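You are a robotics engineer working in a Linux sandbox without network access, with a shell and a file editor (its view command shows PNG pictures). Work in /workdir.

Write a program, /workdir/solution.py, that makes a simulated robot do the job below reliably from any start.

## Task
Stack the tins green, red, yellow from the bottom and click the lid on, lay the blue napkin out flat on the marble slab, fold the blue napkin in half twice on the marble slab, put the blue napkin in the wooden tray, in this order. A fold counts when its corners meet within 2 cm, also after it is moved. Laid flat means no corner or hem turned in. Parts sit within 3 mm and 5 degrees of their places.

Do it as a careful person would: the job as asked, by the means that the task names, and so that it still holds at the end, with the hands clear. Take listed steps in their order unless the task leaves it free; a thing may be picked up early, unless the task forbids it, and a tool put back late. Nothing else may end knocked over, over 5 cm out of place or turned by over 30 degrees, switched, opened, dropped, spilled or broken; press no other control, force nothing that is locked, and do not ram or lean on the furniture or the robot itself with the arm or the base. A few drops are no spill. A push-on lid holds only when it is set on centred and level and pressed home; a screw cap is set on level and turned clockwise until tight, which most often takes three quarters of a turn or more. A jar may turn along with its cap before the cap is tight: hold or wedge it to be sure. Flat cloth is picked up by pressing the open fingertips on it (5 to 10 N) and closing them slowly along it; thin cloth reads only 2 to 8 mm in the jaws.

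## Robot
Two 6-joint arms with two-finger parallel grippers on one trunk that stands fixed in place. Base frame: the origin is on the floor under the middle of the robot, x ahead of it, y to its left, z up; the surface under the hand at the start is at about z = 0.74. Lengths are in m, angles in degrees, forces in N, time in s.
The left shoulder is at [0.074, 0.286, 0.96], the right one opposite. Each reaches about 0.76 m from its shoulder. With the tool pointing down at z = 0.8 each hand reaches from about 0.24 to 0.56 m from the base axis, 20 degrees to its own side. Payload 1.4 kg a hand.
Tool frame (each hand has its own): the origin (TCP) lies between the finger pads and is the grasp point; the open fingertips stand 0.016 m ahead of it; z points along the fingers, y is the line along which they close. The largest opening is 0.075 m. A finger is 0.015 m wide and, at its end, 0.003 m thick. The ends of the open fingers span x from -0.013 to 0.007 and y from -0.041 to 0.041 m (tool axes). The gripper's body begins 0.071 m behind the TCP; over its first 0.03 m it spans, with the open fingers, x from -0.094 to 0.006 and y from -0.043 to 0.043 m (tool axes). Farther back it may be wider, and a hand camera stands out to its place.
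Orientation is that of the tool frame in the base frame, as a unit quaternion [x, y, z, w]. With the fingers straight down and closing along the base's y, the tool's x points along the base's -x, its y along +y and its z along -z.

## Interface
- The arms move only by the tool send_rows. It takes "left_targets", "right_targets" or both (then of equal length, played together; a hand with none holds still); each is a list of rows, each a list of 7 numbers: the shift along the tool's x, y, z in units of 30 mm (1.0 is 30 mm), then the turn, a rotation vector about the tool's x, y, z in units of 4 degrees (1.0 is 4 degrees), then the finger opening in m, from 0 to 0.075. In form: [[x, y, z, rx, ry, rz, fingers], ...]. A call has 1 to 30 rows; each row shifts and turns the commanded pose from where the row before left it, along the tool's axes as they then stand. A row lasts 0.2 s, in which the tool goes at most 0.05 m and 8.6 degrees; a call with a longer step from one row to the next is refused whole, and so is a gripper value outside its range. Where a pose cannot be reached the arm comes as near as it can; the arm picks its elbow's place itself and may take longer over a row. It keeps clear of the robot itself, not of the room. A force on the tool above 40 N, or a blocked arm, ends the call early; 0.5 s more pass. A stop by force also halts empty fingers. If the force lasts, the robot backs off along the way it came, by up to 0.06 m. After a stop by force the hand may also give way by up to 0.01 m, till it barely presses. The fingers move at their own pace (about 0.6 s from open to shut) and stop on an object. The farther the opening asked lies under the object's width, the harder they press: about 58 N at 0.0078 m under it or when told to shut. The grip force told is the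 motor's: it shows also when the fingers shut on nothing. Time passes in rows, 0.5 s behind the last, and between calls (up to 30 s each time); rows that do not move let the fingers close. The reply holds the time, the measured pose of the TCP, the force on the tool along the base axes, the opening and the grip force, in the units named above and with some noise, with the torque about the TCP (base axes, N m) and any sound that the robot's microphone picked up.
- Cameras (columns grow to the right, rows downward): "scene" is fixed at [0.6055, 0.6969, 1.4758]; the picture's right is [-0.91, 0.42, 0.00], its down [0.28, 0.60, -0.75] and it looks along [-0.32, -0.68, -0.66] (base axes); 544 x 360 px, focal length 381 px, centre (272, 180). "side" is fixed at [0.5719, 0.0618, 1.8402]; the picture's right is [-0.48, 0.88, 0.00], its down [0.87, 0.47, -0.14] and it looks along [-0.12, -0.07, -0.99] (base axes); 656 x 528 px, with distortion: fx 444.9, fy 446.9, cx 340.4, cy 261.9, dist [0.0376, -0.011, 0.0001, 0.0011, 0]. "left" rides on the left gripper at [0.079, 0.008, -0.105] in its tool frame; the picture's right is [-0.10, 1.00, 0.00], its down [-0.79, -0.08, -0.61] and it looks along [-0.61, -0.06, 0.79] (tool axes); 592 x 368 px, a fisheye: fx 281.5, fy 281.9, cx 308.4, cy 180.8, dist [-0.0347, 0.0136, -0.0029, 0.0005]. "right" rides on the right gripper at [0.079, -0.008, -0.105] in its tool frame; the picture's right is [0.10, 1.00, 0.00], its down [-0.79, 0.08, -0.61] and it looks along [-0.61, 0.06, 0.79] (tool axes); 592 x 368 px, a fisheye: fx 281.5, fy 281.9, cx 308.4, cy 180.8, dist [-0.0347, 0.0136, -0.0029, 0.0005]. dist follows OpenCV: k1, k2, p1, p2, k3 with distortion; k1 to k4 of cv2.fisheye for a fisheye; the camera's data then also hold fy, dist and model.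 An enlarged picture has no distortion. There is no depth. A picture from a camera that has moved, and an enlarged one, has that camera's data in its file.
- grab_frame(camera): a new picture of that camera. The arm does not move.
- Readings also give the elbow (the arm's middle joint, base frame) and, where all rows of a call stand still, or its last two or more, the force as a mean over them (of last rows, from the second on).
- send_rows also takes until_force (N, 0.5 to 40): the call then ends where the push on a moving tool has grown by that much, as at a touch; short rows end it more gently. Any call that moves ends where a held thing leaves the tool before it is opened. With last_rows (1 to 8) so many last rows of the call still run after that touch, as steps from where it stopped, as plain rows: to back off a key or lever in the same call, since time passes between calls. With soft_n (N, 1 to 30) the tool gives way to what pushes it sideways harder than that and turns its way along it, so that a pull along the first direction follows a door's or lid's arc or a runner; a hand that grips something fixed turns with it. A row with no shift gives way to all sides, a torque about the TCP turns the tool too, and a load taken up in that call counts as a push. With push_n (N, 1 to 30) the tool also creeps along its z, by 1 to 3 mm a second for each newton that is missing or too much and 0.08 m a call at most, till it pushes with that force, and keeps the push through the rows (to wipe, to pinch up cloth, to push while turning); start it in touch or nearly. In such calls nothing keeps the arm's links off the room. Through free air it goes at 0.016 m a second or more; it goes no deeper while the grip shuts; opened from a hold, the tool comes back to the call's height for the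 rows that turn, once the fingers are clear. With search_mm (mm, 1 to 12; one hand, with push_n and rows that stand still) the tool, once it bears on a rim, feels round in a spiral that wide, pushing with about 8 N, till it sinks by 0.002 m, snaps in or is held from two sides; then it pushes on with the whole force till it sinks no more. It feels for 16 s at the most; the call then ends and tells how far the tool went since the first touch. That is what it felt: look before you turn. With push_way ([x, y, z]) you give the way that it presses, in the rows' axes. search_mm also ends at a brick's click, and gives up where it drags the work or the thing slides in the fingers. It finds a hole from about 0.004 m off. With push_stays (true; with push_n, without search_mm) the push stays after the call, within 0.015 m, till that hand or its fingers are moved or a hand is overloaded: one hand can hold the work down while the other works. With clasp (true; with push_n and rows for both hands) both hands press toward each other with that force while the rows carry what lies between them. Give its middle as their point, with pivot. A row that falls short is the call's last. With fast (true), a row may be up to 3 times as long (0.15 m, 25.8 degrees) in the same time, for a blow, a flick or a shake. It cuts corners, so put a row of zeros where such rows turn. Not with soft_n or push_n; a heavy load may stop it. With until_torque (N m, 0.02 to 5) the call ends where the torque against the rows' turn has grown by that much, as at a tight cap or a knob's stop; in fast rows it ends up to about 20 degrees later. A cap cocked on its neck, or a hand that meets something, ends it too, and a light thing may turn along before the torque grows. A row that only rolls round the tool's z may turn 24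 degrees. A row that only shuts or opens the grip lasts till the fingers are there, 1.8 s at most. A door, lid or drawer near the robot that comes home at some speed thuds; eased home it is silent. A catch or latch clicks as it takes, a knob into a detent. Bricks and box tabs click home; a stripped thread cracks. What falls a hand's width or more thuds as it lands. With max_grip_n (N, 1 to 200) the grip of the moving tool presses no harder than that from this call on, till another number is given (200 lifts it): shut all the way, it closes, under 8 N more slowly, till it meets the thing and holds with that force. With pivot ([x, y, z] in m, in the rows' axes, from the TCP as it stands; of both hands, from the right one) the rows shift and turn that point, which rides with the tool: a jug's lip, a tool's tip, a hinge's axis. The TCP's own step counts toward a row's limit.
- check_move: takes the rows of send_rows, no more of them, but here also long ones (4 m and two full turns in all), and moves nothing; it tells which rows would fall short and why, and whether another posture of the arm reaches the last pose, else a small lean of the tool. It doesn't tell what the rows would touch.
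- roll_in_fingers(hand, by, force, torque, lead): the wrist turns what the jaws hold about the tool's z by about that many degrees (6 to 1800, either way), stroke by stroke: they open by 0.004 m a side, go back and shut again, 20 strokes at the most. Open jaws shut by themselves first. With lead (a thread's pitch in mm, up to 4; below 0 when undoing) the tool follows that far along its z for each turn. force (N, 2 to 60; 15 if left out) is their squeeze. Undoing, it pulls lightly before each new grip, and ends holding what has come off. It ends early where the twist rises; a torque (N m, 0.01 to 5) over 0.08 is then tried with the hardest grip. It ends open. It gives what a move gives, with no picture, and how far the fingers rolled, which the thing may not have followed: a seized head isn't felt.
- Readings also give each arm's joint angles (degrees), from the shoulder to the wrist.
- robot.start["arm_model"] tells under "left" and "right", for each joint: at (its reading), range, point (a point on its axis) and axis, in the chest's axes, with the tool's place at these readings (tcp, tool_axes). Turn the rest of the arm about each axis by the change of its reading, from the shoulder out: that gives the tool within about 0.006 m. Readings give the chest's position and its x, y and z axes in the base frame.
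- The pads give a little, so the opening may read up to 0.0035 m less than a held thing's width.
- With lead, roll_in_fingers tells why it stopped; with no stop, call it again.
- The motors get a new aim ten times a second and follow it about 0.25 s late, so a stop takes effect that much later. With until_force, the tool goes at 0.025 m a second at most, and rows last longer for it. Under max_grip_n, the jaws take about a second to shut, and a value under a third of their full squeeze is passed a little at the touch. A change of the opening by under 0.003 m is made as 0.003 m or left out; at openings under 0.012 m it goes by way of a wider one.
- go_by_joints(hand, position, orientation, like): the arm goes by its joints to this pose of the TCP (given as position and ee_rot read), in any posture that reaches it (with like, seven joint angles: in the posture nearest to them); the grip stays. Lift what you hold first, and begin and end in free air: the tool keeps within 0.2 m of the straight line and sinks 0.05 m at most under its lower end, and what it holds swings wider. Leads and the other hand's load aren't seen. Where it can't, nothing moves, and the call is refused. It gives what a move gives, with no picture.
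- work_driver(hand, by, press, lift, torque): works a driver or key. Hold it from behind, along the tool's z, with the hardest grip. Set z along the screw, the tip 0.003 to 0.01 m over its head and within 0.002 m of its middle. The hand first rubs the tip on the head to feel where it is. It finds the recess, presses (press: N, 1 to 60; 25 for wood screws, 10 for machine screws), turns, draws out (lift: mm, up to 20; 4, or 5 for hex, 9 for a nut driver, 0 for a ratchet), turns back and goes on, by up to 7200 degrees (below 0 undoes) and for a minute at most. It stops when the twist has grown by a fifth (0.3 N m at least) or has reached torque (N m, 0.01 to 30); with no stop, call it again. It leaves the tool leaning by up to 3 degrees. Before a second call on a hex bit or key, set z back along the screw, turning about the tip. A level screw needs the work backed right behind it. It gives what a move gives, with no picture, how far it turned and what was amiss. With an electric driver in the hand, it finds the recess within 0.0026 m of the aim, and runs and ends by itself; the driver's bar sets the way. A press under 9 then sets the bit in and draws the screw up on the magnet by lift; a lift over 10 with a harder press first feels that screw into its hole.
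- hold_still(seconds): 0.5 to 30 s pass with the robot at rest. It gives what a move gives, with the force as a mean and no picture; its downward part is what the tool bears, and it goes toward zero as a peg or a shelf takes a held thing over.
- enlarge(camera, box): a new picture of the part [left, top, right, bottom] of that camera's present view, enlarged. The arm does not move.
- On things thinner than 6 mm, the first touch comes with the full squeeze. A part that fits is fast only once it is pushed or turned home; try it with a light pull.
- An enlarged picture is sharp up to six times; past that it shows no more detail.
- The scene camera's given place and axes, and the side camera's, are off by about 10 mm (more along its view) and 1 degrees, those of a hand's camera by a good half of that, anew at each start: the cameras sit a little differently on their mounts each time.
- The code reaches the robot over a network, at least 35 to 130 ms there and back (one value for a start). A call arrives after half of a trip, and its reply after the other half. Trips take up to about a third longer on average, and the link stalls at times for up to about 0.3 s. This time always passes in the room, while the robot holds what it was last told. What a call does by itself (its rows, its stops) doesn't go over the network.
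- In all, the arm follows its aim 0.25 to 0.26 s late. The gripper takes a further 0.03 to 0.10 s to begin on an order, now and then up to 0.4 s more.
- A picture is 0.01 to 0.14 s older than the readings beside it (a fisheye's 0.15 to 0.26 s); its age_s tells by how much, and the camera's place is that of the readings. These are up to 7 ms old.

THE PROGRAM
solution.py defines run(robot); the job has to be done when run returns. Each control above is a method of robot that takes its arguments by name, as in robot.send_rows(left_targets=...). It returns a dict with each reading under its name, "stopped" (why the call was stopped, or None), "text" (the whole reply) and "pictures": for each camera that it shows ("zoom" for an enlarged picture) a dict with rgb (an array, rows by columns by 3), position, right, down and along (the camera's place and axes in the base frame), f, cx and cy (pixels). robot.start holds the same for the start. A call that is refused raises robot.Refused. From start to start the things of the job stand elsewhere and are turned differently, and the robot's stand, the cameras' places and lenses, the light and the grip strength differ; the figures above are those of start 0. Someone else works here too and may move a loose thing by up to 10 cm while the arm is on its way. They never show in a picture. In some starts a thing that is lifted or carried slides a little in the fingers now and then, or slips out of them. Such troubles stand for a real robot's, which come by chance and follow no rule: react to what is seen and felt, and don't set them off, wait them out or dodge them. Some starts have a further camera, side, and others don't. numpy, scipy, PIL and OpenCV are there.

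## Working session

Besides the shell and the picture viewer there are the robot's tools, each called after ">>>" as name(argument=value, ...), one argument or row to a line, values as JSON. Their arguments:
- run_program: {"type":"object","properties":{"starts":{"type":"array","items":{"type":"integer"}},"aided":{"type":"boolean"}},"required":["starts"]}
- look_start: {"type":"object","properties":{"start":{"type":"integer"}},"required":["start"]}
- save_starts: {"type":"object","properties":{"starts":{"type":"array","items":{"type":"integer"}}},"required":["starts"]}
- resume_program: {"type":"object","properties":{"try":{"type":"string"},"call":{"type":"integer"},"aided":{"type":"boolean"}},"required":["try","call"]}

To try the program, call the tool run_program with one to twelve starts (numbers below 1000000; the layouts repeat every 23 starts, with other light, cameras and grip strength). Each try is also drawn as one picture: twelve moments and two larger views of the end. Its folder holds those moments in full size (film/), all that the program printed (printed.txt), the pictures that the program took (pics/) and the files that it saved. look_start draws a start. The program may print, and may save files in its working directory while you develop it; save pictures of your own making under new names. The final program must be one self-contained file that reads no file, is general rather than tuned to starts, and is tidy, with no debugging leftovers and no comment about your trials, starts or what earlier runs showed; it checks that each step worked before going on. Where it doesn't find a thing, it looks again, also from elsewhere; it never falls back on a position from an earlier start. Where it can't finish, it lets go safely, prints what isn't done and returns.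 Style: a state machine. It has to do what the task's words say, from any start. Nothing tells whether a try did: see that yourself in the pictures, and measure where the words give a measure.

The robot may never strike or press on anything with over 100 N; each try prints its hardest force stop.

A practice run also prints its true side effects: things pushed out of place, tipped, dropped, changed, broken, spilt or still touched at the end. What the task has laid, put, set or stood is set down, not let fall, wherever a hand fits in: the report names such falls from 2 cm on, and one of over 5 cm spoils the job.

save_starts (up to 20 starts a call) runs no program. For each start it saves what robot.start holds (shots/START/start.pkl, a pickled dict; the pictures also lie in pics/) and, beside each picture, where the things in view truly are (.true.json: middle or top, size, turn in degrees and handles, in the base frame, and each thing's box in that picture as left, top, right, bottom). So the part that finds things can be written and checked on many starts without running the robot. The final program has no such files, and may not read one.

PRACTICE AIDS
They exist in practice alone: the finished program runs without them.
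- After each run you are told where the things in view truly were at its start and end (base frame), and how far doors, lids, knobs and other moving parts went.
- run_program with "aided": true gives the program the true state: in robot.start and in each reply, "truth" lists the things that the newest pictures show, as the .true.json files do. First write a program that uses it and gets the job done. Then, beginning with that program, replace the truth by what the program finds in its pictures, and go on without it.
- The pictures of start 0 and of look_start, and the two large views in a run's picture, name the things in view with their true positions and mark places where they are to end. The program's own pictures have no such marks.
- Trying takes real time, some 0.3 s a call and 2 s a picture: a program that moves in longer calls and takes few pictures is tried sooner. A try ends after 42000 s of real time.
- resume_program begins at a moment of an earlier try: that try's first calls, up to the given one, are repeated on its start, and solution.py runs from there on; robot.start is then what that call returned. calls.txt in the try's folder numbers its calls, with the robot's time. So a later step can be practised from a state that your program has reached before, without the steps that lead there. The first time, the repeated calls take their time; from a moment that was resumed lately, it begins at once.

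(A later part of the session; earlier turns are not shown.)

```bash
cd /workdir; mkdir -p dev view; cat > dev/summ.py <<'E'
import pickle,json,glob,numpy as np
def truth(s):
    T={}
    for f in glob.glob(f'/workdir/shots/{s}/pics/*.true.json'):
        for t in json.load(open(f))['things']: T[t['name']]=t
    return T
if __name__=='__main__':
  for s in range(40):
    d=pickle.load(open(f'shots/{s}/start.pkl','rb'))
    T=truth(s)
    print('---',s, list(d['pictures']), [(p['rgb'].shape[:2],np.round(p['position'],2).tolist(),p['f']) for c,p in d['pictures'].items()], d['left_position'],d['right_position'],d['chest position'])
    for n,t in T.items():
        print('   ',n,{k:v for k,v in t.items() if k not in('name','box','corners','tilt')})
E
python3 dev/summ.py | head -220
```

```text
--- 0 ['scene', 'right', 'left', 'side'] [((360, 544), [0.61, 0.7, 1.48], 381.0), ((368, 592), [0.22, -0.26, 1.13], 281.5), ((368, 592), [0.19, 0.05, 1.1], 281.5), ((528, 656), [0.57, 0.06, 1.84], 444.9)] [0.2696, 0.0441, 0.9938] [0.3011, -0.2518, 1.0259] [-0.0001, 0.0002, 0.96]
    green tiffin tin {'centre': [0.337, 0.206, 0.763], 'size': [0.088, 0.088, 0.046], 'yaw': 160.0, 'foot_top_z': [0.74, 0.786]}
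    red tiffin tin {'centre': [0.405, -0.297, 0.763], 'size': [0.088, 0.088, 0.046], 'yaw': -81.0, 'foot_top_z': [0.74, 0.786]}
    yellow tiffin tin {'centre': [0.341, 0.346, 0.763], 'size': [0.088, 0.088, 0.046], 'yaw': -42.0, 'foot_top_z': [0.74, 0.786]}
    tiffin lid {'centre': [0.407, -0.416, 0.754], 'size': [0.089, 0.089, 0.028], 'yaw': 176.0, 'foot_top_z': [0.74, 0.768]}
    blue napkin {'centre': [0.556, -0.423, 0.765], 'top_z': 0.809, 'own_corners': [[0.573, -0.392, 0.741], [0.646, -0.455, 0.744], [0.631, -0.39, 0.747], [0.474, -0.369, 0.741]], 'lies_open': 0.16}
    marble slab {'top': [0.46, -0.06, 0.75], 'size': [0.37, 0.37], 'yaw': -90.0}
    lunch tray {'top': [0.535, 0.251, 0.745], 'size': [0.205, 0.205], 'yaw': -89.0}
    wooden tray {'centre': [0.535, 0.251, 0.751], 'size': [0.215, 0.215, 0.022], 'yaw': -89.0, 'foot_top_z': [0.74, 0.762]}
--- 1 ['scene', 'right', 'left', 'side'] [((360, 544), [0.7, 0.72, 1.37], 385.9), ((368, 592), [0.25, -0.22, 1.08], 281.5), ((368, 592), [0.24, 0.12, 1.07], 281.5), ((528, 656), [0.35, 0.15, 2.19], 717.6)] [0.3159, 0.1115, 0.9715] [0.3309, -0.2153, 0.9715] [-0.0, -0.0, 0.9599]
    green tiffin tin {'centre': [0.3, 0.24, 0.763], 'size': [0.088, 0.088, 0.046], 'yaw': -172.0, 'foot_top_z': [0.74, 0.786]}
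    red tiffin tin {'centre': [0.258, -0.249, 0.763], 'size': [0.088, 0.088, 0.046], 'yaw': -91.0, 'foot_top_z': [0.74, 0.786]}
    yellow tiffin tin {'centre': [0.304, 0.374, 0.763], 'size': [0.088, 0.088, 0.046], 'yaw': -49.0, 'foot_top_z': [0.74, 0.786]}
    tiffin lid {'centre': [0.275, -0.375, 0.754], 'size': [0.089, 0.089, 0.028], 'yaw': -51.0, 'foot_top_z': [0.74, 0.768]}
    blue napkin {'centre': [0.548, -0.281, 0.763], 'top_z': 0.799, 'own_corners': [[0.548, -0.266, 0.741], [0.613, -0.341, 0.743], [0.574, -0.261, 0.79], [0.461, -0.209, 0.741]], 'lies_open': 0.17}
    marble slab {'top': [0.41, -0.01, 0.75], 'size': [0.37, 0.37], 'yaw': -90.0}
    lunch tray {'top': [0.501, 0.319, 0.745], 'size': [0.205, 0.205], 'yaw': -91.0}
    wooden tray {'centre': [0.501, 0.319, 0.751], 'size': [0.215, 0.215, 0.022], 'yaw': -91.0, 'foot_top_z': [0.74, 0.762]}
--- 2 ['scene', 'right', 'left', 'side'] [((360, 544), [0.69, 0.52, 1.55], 398.6), ((368, 592), [0.22, -0.16, 1.08], 281.5), ((368, 592), [0.24, 0.11, 1.08], 281.5), ((528, 656), [0.19, -0.4, 2.13], 711.6)] [0.3144, 0.1026, 0.9715] [0.2978, -0.1526, 0.9713] [0.0001, 0.0, 0.9602]
    green tiffin tin {'centre': [0.255, 0.22, 0.763], 'size': [0.088, 0.088, 0.046], 'yaw': -70.0, 'foot_top_z': [0.74, 0.786]}
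    red tiffin tin {'centre': [0.269, -0.24, 0.763], 'size': [0.088, 0.088, 0.046], 'yaw': -93.0, 'foot_top_z': [0.74, 0.786]}
    yellow tiffin tin {'centre': [0.295, 0.35, 0.763], 'size': [0.088, 0.088, 0.046], 'yaw': 24.0, 'foot_top_z': [0.74, 0.786]}
    tiffin lid {'centre': [0.378, -0.393, 0.754], 'size': [0.089, 0.089, 0.028], 'yaw': 108.0, 'foot_top_z': [0.74, 0.768]}
    blue napkin {'centre': [0.535, -0.304, 0.763], 'top_z': 0.823, 'own_corners': [[0.539, -0.291, 0.741], [0.62, -0.354, 0.741], [0.563, -0.262, 0.741], [0.437, -0.247, 0.742]], 'lies_open': 0.16}
    marble slab {'top': [0.41, -0.01, 0.75], 'size': [0.37, 0.37], 'yaw': -90.0}
    lunch tray {'top': [0.484, 0.3, 0.745], 'size': [0.205, 0.205], 'yaw': -90.0}
    wooden tray {'centre': [0.484, 0.3, 0.751], 'size': [0.215, 0.215, 0.022], 'yaw': -90.0, 'foot_top_z': [0.74, 0.762]}
--- 3 ['scene', 'right', 'left', 'side'] [((360, 544), [0.6, 0.72, 1.46], 383.5), ((368, 592), [0.22, -0.15, 1.08], 281.5), ((368, 592), [0.24, 0.11, 1.08], 281.5), ((528, 656), [0.72, -0.16, 2.14], 718.8)] [0.3139, 0.1046, 0.9713] [0.3003, -0.1469, 0.9717] [-0.0001, -0.0001, 0.9597]
    green tiffin tin {'centre': [0.268, 0.246, 0.763], 'size': [0.088, 0.088, 0.046], 'yaw': 179.0, 'foot_top_z': [0.74, 0.786]}
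    red tiffin tin {'centre': [0.286, -0.251, 0.763], 'size': [0.088, 0.088, 0.046], 'yaw': -85.0, 'foot_top_z': [0.74, 0.786]}
    yellow tiffin tin {'centre': [0.268, 0.382, 0.763], 'size': [0.088, 0.088, 0.046], 'yaw': 123.0, 'foot_top_z': [0.74, 0.786]}
    tiffin lid {'centre': [0.315, -0.394, 0.754], 'size': [0.089, 0.089, 0.028], 'yaw': 178.0, 'foot_top_z': [0.74, 0.768]}
    blue napkin {'centre': [0.486, -0.386, 0.766], 'top_z': 0.811, 'own_corners': [[0.471, -0.356, 0.741], [0.581, -0.354, 0.741], [0.487, -0.323, 0.741], [0.366, -0.42, 0.741]], 'lies_open': 0.17}
    marble slab {'top': [0.41, -0.01, 0.75], 'size': [0.37, 0.37], 'yaw': -90.0}
    lunch tray {'top': [0.461, 0.31, 0.745], 'size': [0.205, 0.205], 'yaw': -87.0}
    wooden tray {'centre': [0.461, 0.31, 0.751], 'size': [0.215, 0.215, 0.022], 'yaw': -87.0, 'foot_top_z': [0.74, 0.762]}
--- 4 ['scene', 'right', 'left', 'side'] [((360, 544), [0.49, -0.64, 1.37], 388.8), ((368, 592), [0.19, -0.05, 1.08], 281.5), ((368, 592), [0.24, 0.3, 1.08], 281.5), ((528, 656), [0.16, 0.5, 2.12], 618.4)] [0.32, 0.2892, 0.9713] [0.2697, -0.0382, 0.9715] [-0.0001, 0.0, 0.9602]
    green tiffin tin {'centre': [0.297, 0.412, 0.763], 'size': [0.088, 0.088, 0.046], 'yaw': 11.0, 'foot_top_z': [0.74, 0.786]}
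    red tiffin tin {'centre': [0.221, -0.09, 0.763], 'size': [0.088, 0.088, 0.046], 'yaw': -88.0, 'foot_top_z': [0.74, 0.786]}
    yellow tiffin tin {'centre': [0.266, 0.525, 0.763], 'size': [0.088, 0.088, 0.046], 'yaw': 1.0, 'foot_top_z': [0.74, 0.786]}
    tiffin lid {'centre': [0.248, -0.215, 0.754], 'size': [0.089, 0.089, 0.028], 'yaw': 120.0, 'foot_top_z': [0.74, 0.768]}
    blue napkin {'centre': [0.47, -0.148, 0.764], 'top_z': 0.811, 'own_corners': [[0.456, -0.116, 0.741], [0.556, -0.129, 0.741], [0.475, -0.092, 0.743], [0.381, -0.144, 0.748]], 'lies_open': 0.15}
    marble slab {'top': [0.36, 0.14, 0.75], 'size': [0.37, 0.37], 'yaw': -90.0}
    lunch tray {'top': [0.509, 0.459, 0.745], 'size': [0.205, 0.205], 'yaw': -96.0}
    wooden tray {'centre': [0.509, 0.459, 0.751], 'size': [0.215, 0.215, 0.022], 'yaw': -96.0, 'foot_top_z': [0.74, 0.762]}
--- 5 ['scene', 'right', 'left', 'side'] [((360, 544), [0.67, 0.61, 1.66], 378.4), ((368, 592), [0.19, -0.04, 1.08], 281.5), ((368, 592), [0.21, 0.28, 1.1], 281.5), ((528, 656), [0.55, 0.19, 2.17], 718.8)] [0.2898, 0.2668, 0.9968] [0.2728, -0.033, 0.9715] [0.0, -0.0, 0.9599]
    green tiffin tin {'centre': [0.27, 0.437, 0.763], 'size': [0.088, 0.088, 0.046], 'yaw': 123.0, 'foot_top_z': [0.74, 0.786]}
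    red tiffin tin {'centre': [0.344, -0.074, 0.763], 'size': [0.088, 0.088, 0.046], 'yaw': -98.0, 'foot_top_z': [0.74, 0.786]}
    yellow tiffin tin {'centre': [0.278, 0.566, 0.763], 'size': [0.088, 0.088, 0.046], 'yaw': -89.0, 'foot_top_z': [0.74, 0.786]}
    tiffin lid {'centre': [0.375, -0.193, 0.754], 'size': [0.089, 0.089, 0.028], 'yaw': -13.0, 'foot_top_z': [0.74, 0.768]}
    blue napkin {'centre': [0.513, -0.114, 0.762], 'top_z': 0.812, 'own_corners': [[0.524, -0.086, 0.741], [0.611, -0.138, 0.744], [0.543, -0.066, 0.755], [0.422, -0.077, 0.741]], 'lies_open': 0.18}
    marble slab {'top': [0.41, 0.19, 0.75], 'size': [0.37, 0.37], 'yaw': -90.0}
    lunch tray {'top': [0.51, 0.513, 0.745], 'size': [0.205, 0.205], 'yaw': -84.0}
    wooden tray {'centre': [0.51, 0.513, 0.751], 'size': [0.215, 0.215, 0.022], 'yaw': -84.0, 'foot_top_z': [0.74, 0.762]}
--- 6 ['scene', 'right', 'left', 'side'] [((360, 544), [0.7, 0.48, 1.64], 396.9), ((368, 592), [0.27, -0.2, 1.08], 281.5), ((368, 592), [0.24, 0.11, 1.08], 281.5), ((528, 656), [0.41, 0.03, 2.22], 718.8)] [0.3155, 0.1056, 0.9723] [0.3449, -0.1923, 0.9713] [0.0, -0.0, 0.96]
    green tiffin tin {'centre': [0.306, 0.26, 0.763], 'size': [0.088, 0.088, 0.046], 'yaw': 5.0, 'foot_top_z': [0.74, 0.786]}
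    red tiffin tin {'centre': [0.285, -0.259, 0.763], 'size': [0.088, 0.088, 0.046], 'yaw': -81.0, 'foot_top_z': [0.74, 0.786]}
    yellow tiffin tin {'centre': [0.278, 0.395, 0.763], 'size': [0.088, 0.088, 0.046], 'yaw': 101.0, 'foot_top_z': [0.74, 0.786]}
    tiffin lid {'centre': [0.262, -0.387, 0.754], 'size': [0.089, 0.089, 0.028], 'yaw': 50.0, 'foot_top_z': [0.74, 0.768]}
    blue napkin {'centre': [0.471, -0.344, 0.765], 'top_z': 0.812, 'own_corners': [[0.482, -0.309, 0.741], [0.552, -0.374, 0.743], [0.506, -0.305, 0.762], [0.385, -0.307, 0.741]], 'lies_open': 0.16}
    marble slab {'top': [0.41, -0.01, 0.75], 'size': [0.37, 0.37], 'yaw': -90.0}
    lunch tray {'top': [0.496, 0.316, 0.745], 'size': [0.205, 0.205], 'yaw': -91.0}
    wooden tray {'centre': [0.496, 0.316, 0.751], 'size': [0.215, 0.215, 0.022], 'yaw': -91.0, 'foot_top_z': [0.74, 0.762]}
--- 7 ['scene', 'right', 'left', 'side'] [((360, 544), [0.51, 1.06, 1.36], 347.4), ((368, 592), [0.19, -0.0, 1.07], 281.5), ((368, 592), [0.2, 0.39, 1.08], 281.5), ((528, 656), [0.48, 0.39, 1.83], 460.0)] [0.2814, 0.387, 0.9719] [0.2732, 0.004, 0.9702] [0.0001, 0.0001, 0.9603]
    green tiffin tin {'centre': [0.336, 0.523, 0.763], 'size': [0.088, 0.088, 0.046], 'yaw': 39.0, 'foot_top_z': [0.74, 0.786]}
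    red tiffin tin {'centre': [0.386, 0.044, 0.763], 'size': [0.088, 0.088, 0.046], 'yaw': -122.0, 'foot_top_z': [0.74, 0.786]}
    yellow tiffin tin {'centre': [0.346, 0.654, 0.763], 'size': [0.088, 0.088, 0.046], 'yaw': -77.0, 'foot_top_z': [0.74, 0.786]}
    tiffin lid {'centre': [0.442, -0.085, 0.754], 'size': [0.089, 0.089, 0.028], 'yaw': 172.0, 'foot_top_z': [0.74, 0.768]}
    blue napkin {'centre': [0.638, 0.003, 0.763], 'top_z': 0.806, 'own_corners': [[0.634, 0.024, 0.741], [0.712, -0.054, 0.741], [0.673, 0.046, 0.741], [0.528, 0.056, 0.742]], 'lies_open': 0.17}
    marble slab {'top': [0.46, 0.29, 0.75], 'size': [0.37, 0.37], 'yaw': -90.0}
    lunch tray {'top': [0.53, 0.602, 0.745], 'size': [0.205, 0.205], 'yaw': -90.0}
    wooden tray {'centre': [0.53, 0.602, 0.751], 'size': [0.215, 0.215, 0.022], 'yaw': -90.0, 'foot_top_z': [0.74, 0.762]}
--- 8 ['scene', 'right', 'left', 'side'] [((360, 544), [0.73, 0.75, 1.54], 342.6), ((368, 592), [0.19, -0.0, 1.08], 281.5), ((368, 592), [0.25, 0.33, 1.08], 281.5), ((528, 656), [0.38, 0.27, 2.19], 631.1)] [0.3271, 0.3186, 0.9715] [0.2724, 0.0049, 0.9713] [0.0001, -0.0002, 0.96]
    green tiffin tin {'centre': [0.241, 0.425, 0.763], 'size': [0.088, 0.088, 0.046], 'yaw': 129.0, 'foot_top_z': [0.74, 0.786]}
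    red tiffin tin {'centre': [0.276, -0.042, 0.763], 'size': [0.088, 0.088, 0.046], 'yaw': -95.0, 'foot_top_z': [0.74, 0.786]}
    yellow tiffin tin {'centre': [0.304, 0.574, 0.763], 'size': [0.088, 0.088, 0.046], 'yaw': -34.0, 'foot_top_z': [0.74, 0.786]}
    tiffin lid {'centre': [0.317, -0.199, 0.754], 'size': [0.089, 0.089, 0.028], 'yaw': -62.0, 'foot_top_z': [0.74, 0.768]}
    blue napkin {'centre': [0.479, -0.089, 0.761], 'top_z': 0.802, 'own_corners': [[0.47, -0.072, 0.741], [0.555, -0.134, 0.742], [0.531, -0.054, 0.741], [0.413, -0.05, 0.741]], 'lies_open': 0.16}
    marble slab {'top': [0.41, 0.19, 0.75], 'size': [0.37, 0.37], 'yaw': -90.0}
    lunch tray {'top': [0.543, 0.513, 0.745], 'size': [0.205, 0.205], 'yaw': -95.0}
    wooden tray {'centre': [0.543, 0.513, 0.751], 'size': [0.215, 0.215, 0.022], 'yaw': -95.0, 'foot_top_z': [0.74, 0.762]}
--- 9 ['scene', 'right', 'left', 'side'] [((360, 544), [-0.64, -0.66, 1.59], 494.5), ((368, 592), [0.25, -0.23, 1.08], 281.5), ((368, 592), [0.19, 0.01, 1.08], 281.5), ((528, 656), [0.69, -0.2, 2.16], 718.8)] [0.2719, 0.0067, 0.9736] [0.3252, -0.2226, 0.9716] [-0.0, 0.0001, 0.9599]
    green tiffin tin {'centre': [0.247, 0.169, 0.763], 'size': [0.088, 0.088, 0.046], 'yaw': -90.0, 'foot_top_z': [0.74, 0.786]}
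    red tiffin tin {'centre': [0.252, -0.31, 0.763], 'size': [0.088, 0.088, 0.046], 'yaw': -76.0, 'foot_top_z': [0.74, 0.786]}
    yellow tiffin tin {'centre': [0.269, 0.29, 0.763], 'size': [0.088, 0.088, 0.046], 'yaw': 128.0, 'foot_top_z': [0.74, 0.786]}
    tiffin lid {'centre': [0.21, -0.449, 0.754], 'size': [0.089, 0.089, 0.028], 'yaw': -61.0, 'foot_top_z': [0.74, 0.768]}
    blue napkin {'centre': [0.487, -0.407, 0.765], 'top_z': 0.807, 'own_corners': [[0.482, -0.379, 0.741], [0.581, -0.429, 0.741], [0.509, -0.363, 0.752], [0.408, -0.371, 0.741]], 'lies_open': 0.16}
    marble slab {'top': [0.36, -0.06, 0.75], 'size': [0.37, 0.37], 'yaw': -90.0}
    lunch tray {'top': [0.497, 0.27, 0.745], 'size': [0.205, 0.205], 'yaw': -90.0}
    wooden tray {'centre': [0.497, 0.27, 0.751], 'size': [0.215, 0.215, 0.022], 'yaw': -90.0, 'foot_top_z': [0.74, 0.762]}
--- 10 ['scene', 'right', 'left', 'side'] [((360, 544), [0.6, 0.75, 1.68], 323.0), ((368, 592), [0.19, 0.01, 1.07], 281.5), ((368, 592), [0.23, 0.36, 1.08], 281.5), ((528, 656), [0.65, 0.3, 2.17], 716.1)] [0.3103, 0.3552, 0.9739] [0.2715, 0.0205, 0.9698] [0.0, 0.0002, 0.9601]
    green tiffin tin {'centre': [0.289, 0.556, 0.763], 'size': [0.088, 0.088, 0.046], 'yaw': -116.0, 'foot_top_z': [0.74, 0.786]}
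    red tiffin tin {'centre': [0.35, 0.052, 0.763], 'size': [0.088, 0.088, 0.046], 'yaw': 179.0, 'foot_top_z': [0.74, 0.786]}
    yellow tiffin tin {'centre': [0.296, 0.68, 0.763], 'size': [0.088, 0.088, 0.046], 'yaw': 89.0, 'foot_top_z': [0.74, 0.786]}
    tiffin lid {'centre': [0.334, -0.09, 0.754], 'size': [0.089, 0.089, 0.028], 'yaw': 110.0, 'foot_top_z': [0.74, 0.768]}
    blue napkin {'centre': [0.542, 0.022, 0.764], 'top_z': 0.81, 'own_corners': [[0.541, 0.05, 0.741], [0.631, -0.001, 0.741], [0.584, 0.057, 0.775], [0.444, 0.034, 0.74]], 'lies_open': 0.18}
    marble slab {'top': [0.41, 0.29, 0.75], 'size': [0.37, 0.37], 'yaw': -90.0}
    lunch tray {'top': [0.497, 0.612, 0.745], 'size': [0.205, 0.205], 'yaw': -94.0}
    wooden tray {'centre': [0.497, 0.612, 0.751], 'size': [0.215, 0.215, 0.022], 'yaw': -94.0, 'foot_top_z': [0.74, 0.762]}
--- 11 ['scene', 'right', 'left', 'side'] [((360, 544), [0.66, -0.55, 1.88], 494.5), ((368, 592), [0.19, 0.01, 1.08], 281.5), ((368, 592), [0.2, 0.4, 1.1], 281.5), ((528, 656), [0.13, 0.51, 2.18], 608.6)] [0.2746, 0.3961, 0.9975] [0.2676, 0.0163, 0.9715] [0.0, -0.0001, 0.9599]
    green tiffin tin {'centre': [0.204, 0.473, 0.763], 'size': [0.088, 0.088, 0.046], 'yaw': -143.0, 'foot_top_z': [0.74, 0.786]}
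    red tiffin tin {'centre': [0.229, 0.002, 0.763], 'size': [0.088, 0.088, 0.046], 'yaw': -90.0, 'foot_top_z': [0.74, 0.786]}
    yellow tiffin tin {'centre': [0.226, 0.633, 0.763], 'size': [0.088, 0.088, 0.046], 'yaw': -52.0, 'foot_top_z': [0.74, 0.786]}
    tiffin lid {'centre': [0.257, -0.121, 0.754], 'size': [0.089, 0.089, 0.028], 'yaw': 158.0, 'foot_top_z': [0.74, 0.768]}
    blue napkin {'centre': [0.496, -0.026, 0.765], 'top_z': 0.815, 'own_corners': [[0.506, 0.001, 0.741], [0.571, -0.073, 0.741], [0.549, 0.01, 0.747], [0.41, -0.006, 0.741]], 'lies_open': 0.17}
< truncated lines 106-118 >
...65, 0.81, 1.37], 370.6), ((368, 592), [0.24, -0.1, 1.08], 281.5), ((368, 592), [0.22, 0.16, 1.08], 281.5), ((528, 656), [0.54, -0.03, 1.82], 412.6)] [0.2945, 0.1564, 0.972] [0.3182, -0.0969, 0.9704] [0.0002, 0.0001, 0.9601]
    green tiffin tin {'centre': [0.344, 0.324, 0.763], 'size': [0.088, 0.088, 0.046], 'yaw': 1.0, 'foot_top_z': [0.74, 0.786]}
    red tiffin tin {'centre': [0.42, -0.194, 0.763], 'size': [0.088, 0.088, 0.046], 'yaw': -97.0, 'foot_top_z': [0.74, 0.786]}
    yellow tiffin tin {'centre': [0.334, 0.442, 0.763], 'size': [0.088, 0.088, 0.046], 'yaw': 91.0, 'foot_top_z': [0.74, 0.786]}
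    tiffin lid {'centre': [0.413, -0.317, 0.754], 'size': [0.089, 0.089, 0.028], 'yaw': -72.0, 'foot_top_z': [0.74, 0.768]}
    blue napkin {'centre': [0.613, -0.252, 0.764], 'top_z': 0.811, 'own_corners': [[0.629, -0.228, 0.741], [0.708, -0.301, 0.741], [0.673, -0.215, 0.741], [0.505, -0.163, 0.741]], 'lies_open': 0.18}
    marble slab {'top': [0.46, 0.04, 0.75], 'size': [0.37, 0.37], 'yaw': -90.0}
    lunch tray {'top': [0.536, 0.367, 0.745], 'size': [0.205, 0.205], 'yaw': -86.0}
    wooden tray {'centre': [0.536, 0.367, 0.751], 'size': [0.215, 0.215, 0.022], 'yaw': -86.0, 'foot_top_z': [0.74, 0.762]}
--- 14 ['scene', 'right', 'left', 'side'] [((360, 544), [0.43, 0.79, 1.43], 368.4), ((368, 592), [0.24, -0.24, 1.08], 281.5), ((368, 592), [0.19, 0.08, 1.11], 281.5), ((528, 656), [0.6, -0.18, 1.87], 407.4)] [0.2658, 0.0689, 1.0115] [0.3207, -0.23, 0.9718] [-0.0001, -0.0002, 0.9599]
    green tiffin tin {'centre': [0.334, 0.195, 0.763], 'size': [0.088, 0.088, 0.046], 'yaw': -95.0, 'foot_top_z': [0.74, 0.786]}
    red tiffin tin {'centre': [0.347, -0.297, 0.763], 'size': [0.088, 0.088, 0.046], 'yaw': -3.0, 'foot_top_z': [0.74, 0.786]}
    yellow tiffin tin {'centre': [0.298, 0.321, 0.763], 'size': [0.088, 0.088, 0.046], 'yaw': -137.0, 'foot_top_z': [0.74, 0.786]}
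    tiffin lid {'centre': [0.38, -0.432, 0.754], 'size': [0.089, 0.089, 0.028], 'yaw': -9.0, 'foot_top_z': [0.74, 0.768]}
    blue napkin {'centre': [0.575, -0.381, 0.762], 'top_z': 0.807, 'own_corners': [[0.572, -0.357, 0.741], [0.667, -0.417, 0.741], [0.626, -0.327, 0.741], [0.459, -0.315, 0.743]], 'lies_open': 0.19}
    marble slab {'top': [0.46, -0.06, 0.75], 'size': [0.37, 0.37], 'yaw': -90.0}
    lunch tray {'top': [0.625, 0.254, 0.745], 'size': [0.205, 0.205], 'yaw': -88.0}
--- 15 ['scene', 'right', 'left', 'side'] [((360, 544), [0.6, 1.01, 1.41], 364.3), ((368, 592), [0.19, -0.0, 1.1], 281.5), ((368, 592), [0.18, 0.36, 1.11], 281.5), ((528, 656), [0.68, 0.19, 1.79], 529.6)] [0.2605, 0.3541, 1.0017] [0.273, 0.0062, 0.9952] [0.0, 0.0, 0.9599]
    green tiffin tin {'centre': [0.295, 0.54, 0.763], 'size': [0.088, 0.088, 0.046], 'yaw': -90.0, 'foot_top_z': [0.74, 0.786]}
    red tiffin tin {'centre': [0.307, 0.056, 0.763], 'size': [0.088, 0.088, 0.046], 'yaw': -113.0, 'foot_top_z': [0.74, 0.786]}
    yellow tiffin tin {'centre': [0.277, 0.66, 0.763], 'size': [0.088, 0.088, 0.046], 'yaw': 119.0, 'foot_top_z': [0.74, 0.786]}
    tiffin lid {'centre': [0.272, -0.083, 0.754], 'size': [0.089, 0.089, 0.028], 'yaw': 131.0, 'foot_top_z': [0.74, 0.768]}
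    blue napkin {'centre': [0.556, 0.024, 0.76], 'top_z': 0.798, 'own_corners': [[0.559, 0.053, 0.741], [0.631, -0.002, 0.742], [0.59, 0.061, 0.778], [0.464, 0.024, 0.741]], 'lies_open': 0.21}
    marble slab {'top': [0.41, 0.29, 0.75], 'size': [0.37, 0.37], 'yaw': -90.0}
    lunch tray {'top': [0.468, 0.6, 0.745], 'size': [0.205, 0.205], 'yaw': -89.0}
    wooden tray {'centre': [0.468, 0.6, 0.751], 'size': [0.215, 0.215, 0.022], 'yaw': -89.0, 'foot_top_z': [0.74, 0.762]}
--- 16 ['scene', 'right', 'left', 'side'] [((360, 544), [0.82, 0.48, 1.58], 395.6), ((368, 592), [0.22, -0.15, 1.08], 281.5), ((368, 592), [0.18, 0.09, 1.1], 281.5), ((528, 656), [0.49, -0.08, 1.83], 401.5)] [0.2605, 0.0841, 0.9958] [0.3002, -0.1457, 0.9714] [-0.0001, -0.0001, 0.9599]
    green tiffin tin {'centre': [0.371, 0.25, 0.763], 'size': [0.088, 0.088, 0.046], 'yaw': -7.0, 'foot_top_z': [0.74, 0.786]}
    red tiffin tin {'centre': [0.416, -0.266, 0.763], 'size': [0.088, 0.088, 0.046], 'yaw': -91.0, 'foot_top_z': [0.74, 0.786]}
    yellow tiffin tin {'centre': [0.41, 0.374, 0.763], 'size': [0.088, 0.088, 0.046], 'yaw': -74.0, 'foot_top_z': [0.74, 0.786]}
    tiffin lid {'centre': [0.402, -0.387, 0.754], 'size': [0.089, 0.089, 0.028], 'yaw': -3.0, 'foot_top_z': [0.74, 0.768]}
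    blue napkin {'centre': [0.613, -0.363, 0.764], 'top_z': 0.812, 'own_corners': [[0.617, -0.33, 0.741], [0.698, -0.381, 0.742], [0.666, -0.309, 0.741], [0.546, -0.318, 0.741]], 'lies_open': 0.14}
    marble slab {'top': [0.51, -0.01, 0.75], 'size': [0.37, 0.37], 'yaw': -90.0}
    lunch tray {'top': [0.589, 0.312, 0.745], 'size': [0.205, 0.205], 'yaw': -90.0}
--- 17 ['scene', 'right', 'left', 'side'] [((360, 544), [0.44, 0.72, 1.46], 360.8), ((368, 592), [0.24, -0.3, 1.08], 281.5), ((368, 592), [0.19, 0.05, 1.08], 281.5), ((528, 656), [0.69, 0.11, 2.2], 642.5)] [0.2699, 0.0469, 0.9728] [0.322, -0.2976, 0.9716] [-0.0001, -0.0, 0.96]
    green tiffin tin {'centre': [0.399, 0.152, 0.763], 'size': [0.088, 0.088, 0.046], 'yaw': -108.0, 'foot_top_z': [0.74, 0.786]}
    red tiffin tin {'centre': [0.382, -0.341, 0.763], 'size': [0.088, 0.088, 0.046], 'yaw': -87.0, 'foot_top_z': [0.74, 0.786]}
    yellow tiffin tin {'centre': [0.355, 0.289, 0.763], 'size': [0.088, 0.088, 0.046], 'yaw': -124.0, 'foot_top_z': [0.74, 0.786]}
    tiffin lid {'centre': [0.452, -0.467, 0.754], 'size': [0.089, 0.089, 0.028], 'yaw': 94.0, 'foot_top_z': [0.74, 0.768]}
    blue napkin {'centre': [0.628, -0.393, 0.762], 'top_z': 0.802, 'own_corners': [[0.625, -0.359, 0.741], [0.715, -0.406, 0.741], [0.668, -0.347, 0.76], [0.572, -0.343, 0.741]], 'lies_open': 0.15}
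    marble slab {'top': [0.51, -0.11, 0.75], 'size': [0.37, 0.37], 'yaw': -90.0}
    lunch tray {'top': [0.606, 0.217, 0.745], 'size': [0.205, 0.205], 'yaw': -86.0}
    wooden tray {'centre': [0.606, 0.217, 0.751], 'size': [0.215, 0.215, 0.022], 'yaw': -86.0, 'foot_top_z': [0.74, 0.762]}
--- 18 ['scene', 'right', 'left', 'side'] [((360, 544), [0.64, 0.61, 1.55], 373.1), ((368, 592), [0.23, -0.13, 1.1], 281.5), ((368, 592), [0.22, 0.15, 1.08], 281.5), ((528, 656), [0.58, 0.13, 2.16], 717.9)] [0.3017, 0.1388, 0.9719] [0.3089, -0.1257, 0.9993] [0.0001, 0.0, 0.9599]
    green tiffin tin {'centre': [0.232, 0.295, 0.763], 'size': [0.088, 0.088, 0.046], 'yaw': -96.0, 'foot_top_z': [0.74, 0.786]}
    red tiffin tin {'centre': [0.221, -0.193, 0.763], 'size': [0.088, 0.088, 0.046], 'yaw': -179.0, 'foot_top_z': [0.74, 0.786]}
    yellow tiffin tin {'centre': [0.234, 0.445, 0.763], 'size': [0.088, 0.088, 0.046], 'yaw': -97.0, 'foot_top_z': [0.74, 0.786]}
    tiffin lid {'centre': [0.317, -0.34, 0.754], 'size': [0.089, 0.089, 0.028], 'yaw': 124.0, 'foot_top_z': [0.74, 0.768]}
    blue napkin {'centre': [0.504, -0.268, 0.762], 'top_z': 0.801, 'own_corners': [[0.514, -0.252, 0.741], [0.584, -0.333, 0.741], [0.559, -0.217, 0.741], [0.412, -0.189, 0.759]], 'lies_open': 0.18}
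    marble slab {'top': [0.36, 0.04, 0.75], 'size': [0.37, 0.37], 'yaw': -90.0}
    lunch tray {'top': [0.44, 0.366, 0.745], 'size': [0.205, 0.205], 'yaw': -91.0}
    wooden tray {'centre': [0.44, 0.366, 0.751], 'size': [0.215, 0.215, 0.022], 'yaw': -91.0, 'foot_top_z': [0.74, 0.762]}
--- 19 ['scene', 'right', 'left', 'side'] [((360, 544), [0.61, -0.82, 1.81], 466.2), ((368, 592), [0.17, -0.11, 1.13], 281.5), ((368, 592), [0.17, 0.11, 1.12], 281.5), ((528, 656), [0.65, 0.19, 1.78], 474.5)] [0.2536, 0.0988, 1.012] [0.2499, -0.1072, 1.0205] [-0.0, 0.0, 0.9601]
    green tiffin tin {'centre': [0.305, 0.286, 0.763], 'size': [0.088, 0.088, 0.046], 'yaw': -65.0, 'foot_top_z': [0.74, 0.786]}
    red tiffin tin {'centre': [0.314, -0.191, 0.763], 'size': [0.088, 0.088, 0.046], 'yaw': -94.0, 'foot_top_z': [0.74, 0.786]}
    yellow tiffin tin {'centre': [0.301, 0.412, 0.763], 'size': [0.088, 0.088, 0.046], 'yaw': -100.0, 'foot_top_z': [0.74, 0.786]}
    tiffin lid {'centre': [0.418, -0.315, 0.754], 'size': [0.089, 0.089, 0.028], 'yaw': 118.0, 'foot_top_z': [0.74, 0.768]}
    blue napkin {'centre': [0.578, -0.245, 0.765], 'top_z': 0.805, 'own_corners': [[0.585, -0.218, 0.741], [0.664, -0.288, 0.742], [0.629, -0.214, 0.753], [0.497, -0.205, 0.742]], 'lies_open': 0.16}
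    marble slab {'top': [0.46, 0.04, 0.75], 'size': [0.37, 0.37], 'yaw': -90.0}
    lunch tray {'top': [0.495, 0.361, 0.745], 'size': [0.205, 0.205], 'yaw': -93.0}
    wooden tray {'centre': [0.495, 0.361, 0.751], 'size': [0.215, 0.215, 0.022], 'yaw': -93.0, 'foot_top_z': [0.74, 0.762]}
--- 20 ['scene', 'right', 'left', 'side'] [((360, 544), [0.5, 0.66, 1.61], 345.8), ((368, 592), [0.29, -0.23, 1.08], 281.5), ((368, 592), [0.23, 0.14, 1.07], 281.5), ((528, 656), [0.67, 0.03, 1.83], 523.4)] [0.3077, 0.1301, 0.9715] [0.367, -0.2265, 0.9709] [-0.0, -0.0, 0.9599]
    green tiffin tin {'centre': [0.391, 0.264, 0.763], 'size': [0.088, 0.088, 0.046], 'yaw': -160.0, 'foot_top_z': [0.74, 0.786]}
    red tiffin tin {'centre': [0.431, -0.243, 0.763], 'size': [0.088, 0.088, 0.046], 'yaw': 177.0, 'foot_top_z': [0.74, 0.786]}
    yellow tiffin tin {'centre': [0.388, 0.417, 0.763], 'size': [0.088, 0.088, 0.046], 'yaw': 16.0, 'foot_top_z': [0.74, 0.786]}
    tiffin lid {'centre': [0.453, -0.358, 0.754], 'size': [0.089, 0.089, 0.028], 'yaw': 98.0, 'foot_top_z': [0.74, 0.768]}
    blue napkin {'centre': [0.627, -0.312, 0.761], 'top_z': 0.799, 'own_corners': [[0.616, -0.297, 0.741], [0.724, -0.296, 0.741], [0.639, -0.253, 0.741], [0.496, -0.283, 0.744]], 'lies_open': 0.19}
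    marble slab {'top': [0.51, -0.01, 0.75], 'size': [0.37, 0.37], 'yaw': -90.0}
    lunch tray {'top': [0.577, 0.303, 0.745], 'size': [0.205, 0.205], 'yaw': -88.0}
    wooden tray {'centre': [0.577, 0.303, 0.751], 'size': [0.215, 0.215, 0.022], 'yaw': -88.0, 'foot_top_z': [0.74, 0.762]}
--- 21 ['scene', 'right', 'left', 'side'] [((360, 544), [0.7, 0.67, 1.49], 401.6), ((368, 592), [0.2, -0.2, 1.12], 281.5), ((368, 592), [0.23, 0.12, 1.08], 281.5), ((528, 656), [0.67, 0.21, 2.17], 655.6)] [0.3119, 0.1172, 0.9721] [0.2753, -0.1891, 1.0155] [-0.0001, -0.0001, 0.9599]
    green tiffin tin {'centre': [0.298, 0.258, 0.763], 'size': [0.088, 0.088, 0.046], 'yaw': -71.0, 'foot_top_z': [0.74, 0.786]}
    red tiffin tin {'centre': [0.297, -0.259, 0.763], 'size': [0.088, 0.088, 0.046], 'yaw': -85.0, 'foot_top_z': [0.74, 0.786]}
    yellow tiffin tin {'centre': [0.254, 0.412, 0.763], 'size': [0.088, 0.088, 0.046], 'yaw': 57.0, 'foot_top_z': [0.74, 0.786]}
    tiffin lid {'centre': [0.408, -0.4, 0.754], 'size': [0.089, 0.089, 0.028], 'yaw': 131.0, 'foot_top_z': [0.74, 0.768]}
    blue napkin {'centre': [0.534, -0.387, 0.76], 'top_z': 0.802, 'own_corners': [[0.531, -0.342, 0.741], [0.628, -0.4, 0.741], [0.582, -0.347, 0.774], [0.443, -0.37, 0.75]], 'lies_open': 0.19}
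    marble slab {'top': [0.41, -0.01, 0.75], 'size': [0.37, 0.37], 'yaw': -90.0}
    lunch tray {'top': [0.485, 0.318, 0.745], 'size': [0.205, 0.205], 'yaw': -89.0}
    wooden tray {'centre': [0.485, 0.318, 0.751], 'size': [0.215, 0.215, 0.022], 'yaw': -89.0, 'foot_top_z': [0.74, 0.762]}
--- 22 ['scene', 'right', 'left', 'side'] [((360, 544), [-0.34, -0.78, 1.71], 494.5), ((368, 592), [0.24, -0.23, 1.08], 281.5), ((368, 592), [0.23, 0.13, 1.07], 281.5), ((528, 656), [0.2, 0.2, 1.84], 380.9)] [0.31, 0.1278, 0.9714] [0.3208, -0.2256, 0.9718] [0.0001, -0.0, 0.9599]
    green tiffin tin {'centre': [0.283, 0.256, 0.763], 'size': [0.088, 0.088, 0.046], 'yaw': 173.0, 'foot_top_z': [0.74, 0.786]}
    red tiffin tin {'centre': [0.278, -0.239, 0.763], 'size': [0.088, 0.088, 0.046], 'yaw': 174.0, 'foot_top_z': [0.74, 0.786]}
    yellow tiffin tin {'centre': [0.29, 0.404, 0.763], 'size': [0.088, 0.088, 0.046], 'yaw': 142.0, 'foot_top_z': [0.74, 0.786]}
    tiffin lid {'centre': [0.337, -0.395, 0.754], 'size': [0.089, 0.089, 0.028], 'yaw': 30.0, 'foot_top_z': [0.74, 0.768]}
    blue napkin {'centre': [0.512, -0.353, 0.763], 'top_z': 0.807, 'own_corners': [[0.514, -0.322, 0.741], [0.61, -0.371, 0.741], [0.546, -0.313, 0.771], [0.438, -0.337, 0.74]], 'lies_open': 0.18}
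    marble slab {'top': [0.41, -0.01, 0.75], 'size': [0.37, 0.37], 'yaw': -90.0}
    lunch tray {'top': [0.48, 0.302, 0.745], 'size': [0.205, 0.205], 'yaw': -90.0}
    wooden tray {'centre': [0.48, 0.302, 0.751], 'size': [0.215, 0.215, 0.022], 'yaw': -90.0, 'foot_top_z': [0.74, 0.762]}
--- 23 ['scene', 'right', 'left', 'side'] [((360, 544), [0.73, 0.48, 1.63], 399.6), ((368, 592), [0.2, -0.19, 1.11], 281.5), ((368, 592), [0.19, 0.04, 1.08], 281.5), ((528, 656), [0.58, -0.34, 1.79], 406.2)] [0.2711, 0.0324, 0.9715] [0.2757, -0.185, 1.0064] [-0.0, 0.0002, 0.9601]
    green tiffin tin {'centre': [0.337, 0.206, 0.763], 'size': [0.088, 0.088, 0.046], 'yaw': 160.0, 'foot_top_z': [0.74, 0.786]}
    red tiffin tin {'centre': [0.405, -0.297, 0.763], 'size': [0.088, 0.088, 0.046], 'yaw': -81.0, 'foot_top_z': [0.74, 0.786]}
    yellow tiffin tin {'centre': [0.341, 0.346, 0.763], 'size': [0.088, 0.088, 0.046], 'yaw': -42.0, 'foot_top_z': [0.74, 0.786]}
    tiffin lid {'centre': [0.407, -0.416, 0.754], 'size': [0.089, 0.089, 0.028], 'yaw': 176.0, 'foot_top_z': [0.74, 0.768]}
    blue napkin {'centre': [0.556, -0.423, 0.765], 'top_z': 0.809, 'own_corners': [[0.573, -0.392, 0.741], [0.646, -0.455, 0.744], [0.631, -0.39, 0.747], [0.474, -0.369, 0.741]], 'lies_open': 0.16}
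    marble slab {'top': [0.46, -0.06, 0.75], 'size': [0.37, 0.37], 'yaw': -90.0}
    lunch tray {'top': [0.535, 0.251, 0.745], 'size': [0.205, 0.205], 'yaw': -89.0}
    wooden tray {'centre': [0.535, 0.251, 0.751], 'size': [0.215, 0.215, 0.022], 'yaw': -89.0, 'foot_top_z': [0.74, 0.762]}
--- 24 ['scene', 'right', 'left', 'side'] [((360, 544), [0.72, 0.53, 1.57], 415.0), ((368, 592), [0.25, -0.23, 1.08], 281.5), ((368, 592), [0.23, 0.12, 1.08], 281.5), ((528, 656), [0.39, 0.23, 2.18], 717.8)] [0.3134, 0.1126, 0.9721] [0.3244, -0.2253, 0.9717] [-0.0, -0.0002, 0.96]
    green tiffin tin {'centre': [0.3, 0.24, 0.763], 'size': [0.088, 0.088, 0.046], 'yaw': -172.0, 'foot_top_z': [0.74, 0.786]}
    red tiffin tin {'centre': [0.258, -0.249, 0.763], 'size': [0.088, 0.088, 0.046], 'yaw': -91.0, 'foot_top_z': [0.74, 0.786]}
    yellow tiffin tin {'centre': [0.304, 0.374, 0.763], 'size': [0.088, 0.088, 0.046], 'yaw': -49.0, 'foot_top_z': [0.74, 0.786]}
    tiffin lid {'centre': [0.275, -0.375, 0.754], 'size': [0.089, 0.089, 0.028], 'yaw': -51.0, 'foot_top_z': [0.74, 0.768]}
    blue napkin {'centre': [0.548, -0.281, 0.763], 'top_z': 0.799, 'own_corners': [[0.548, -0.266, 0.741], [0.613, -0.341, 0.743], [0.574, -0.261, 0.79], [0.461, -0.209, 0.741]], 'lies_open': 0.17}Traceback (most recent call last):
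  File "/workdir/dev/summ.py", line 13, in <module>
    print('   ',n,{k:v for k,v in t.items() if k not in('name','box','corners','tilt')})
    ~~~~~^^^^^^^^^^^^^^^^^^^^^^^^^^^^^^^^^^^^^^^^^^^^^^^^^^^^^^^^^^^^^^^^^^^^^^^^^^^^^^^
BrokenPipeError: [Errno 32] Broken pipe
```

```bash
cd /workdir; cat > dev/mont.py <<'E'
import pickle,cv2,numpy as np,sys
def load(s): return pickle.load(open(f'/workdir/shots/{s}/start.pkl','rb'))
def montage(ims,cols,w=None,h=None):
    w=w or max(i.shape[1] for i in ims); h=h or max(i.shape[0] for i in ims)
    rows=(len(ims)+cols-1)//cols
    M=np.zeros((rows*h,cols*w,3),np.uint8)
    for k,i in enumerate(ims):
        if i.ndim==2: i=np.dstack([i]*3)
        s=min(w/i.shape[1],h/i.shape[0])
        if s!=1: i=cv2.resize(i,(int(i.shape[1]*s),int(i.shape[0]*s)),interpolation=cv2.INTER_AREA if s<1 else cv2.INTER_CUBIC)
        M[k//cols*h:k//cols*h+i.shape[0],k%cols*w:k%cols*w+i.shape[1]]=i
    return M
def save(n,im): cv2.imwrite(f'/workdir/view/{n}.png',im[...,::-1] if im.ndim==3 else im)
def label(im,t):
    im=np.ascontiguousarray(im).copy(); cv2.putText(im,str(t),(4,18),0,0.6,(0,0,0),3); cv2.putText(im,str(t),(4,18),0,0.6,(0,255,255),1); return im
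if __name__=='__main__':
    save('scenes',montage([label(load(s)['pictures']['scene']['rgb'],s) for s in range(20)],4,480,318))
    print([s for s in range(40) if 'side' not in load(s)['pictures']])
    save('sides',montage([label(load(s)['pictures']['side']['rgb'],s) for s in range(22) if 'side' in load(s)['pictures']][:16],4,480,386))
E
python3 dev/mont.py
```

```text
[]
```

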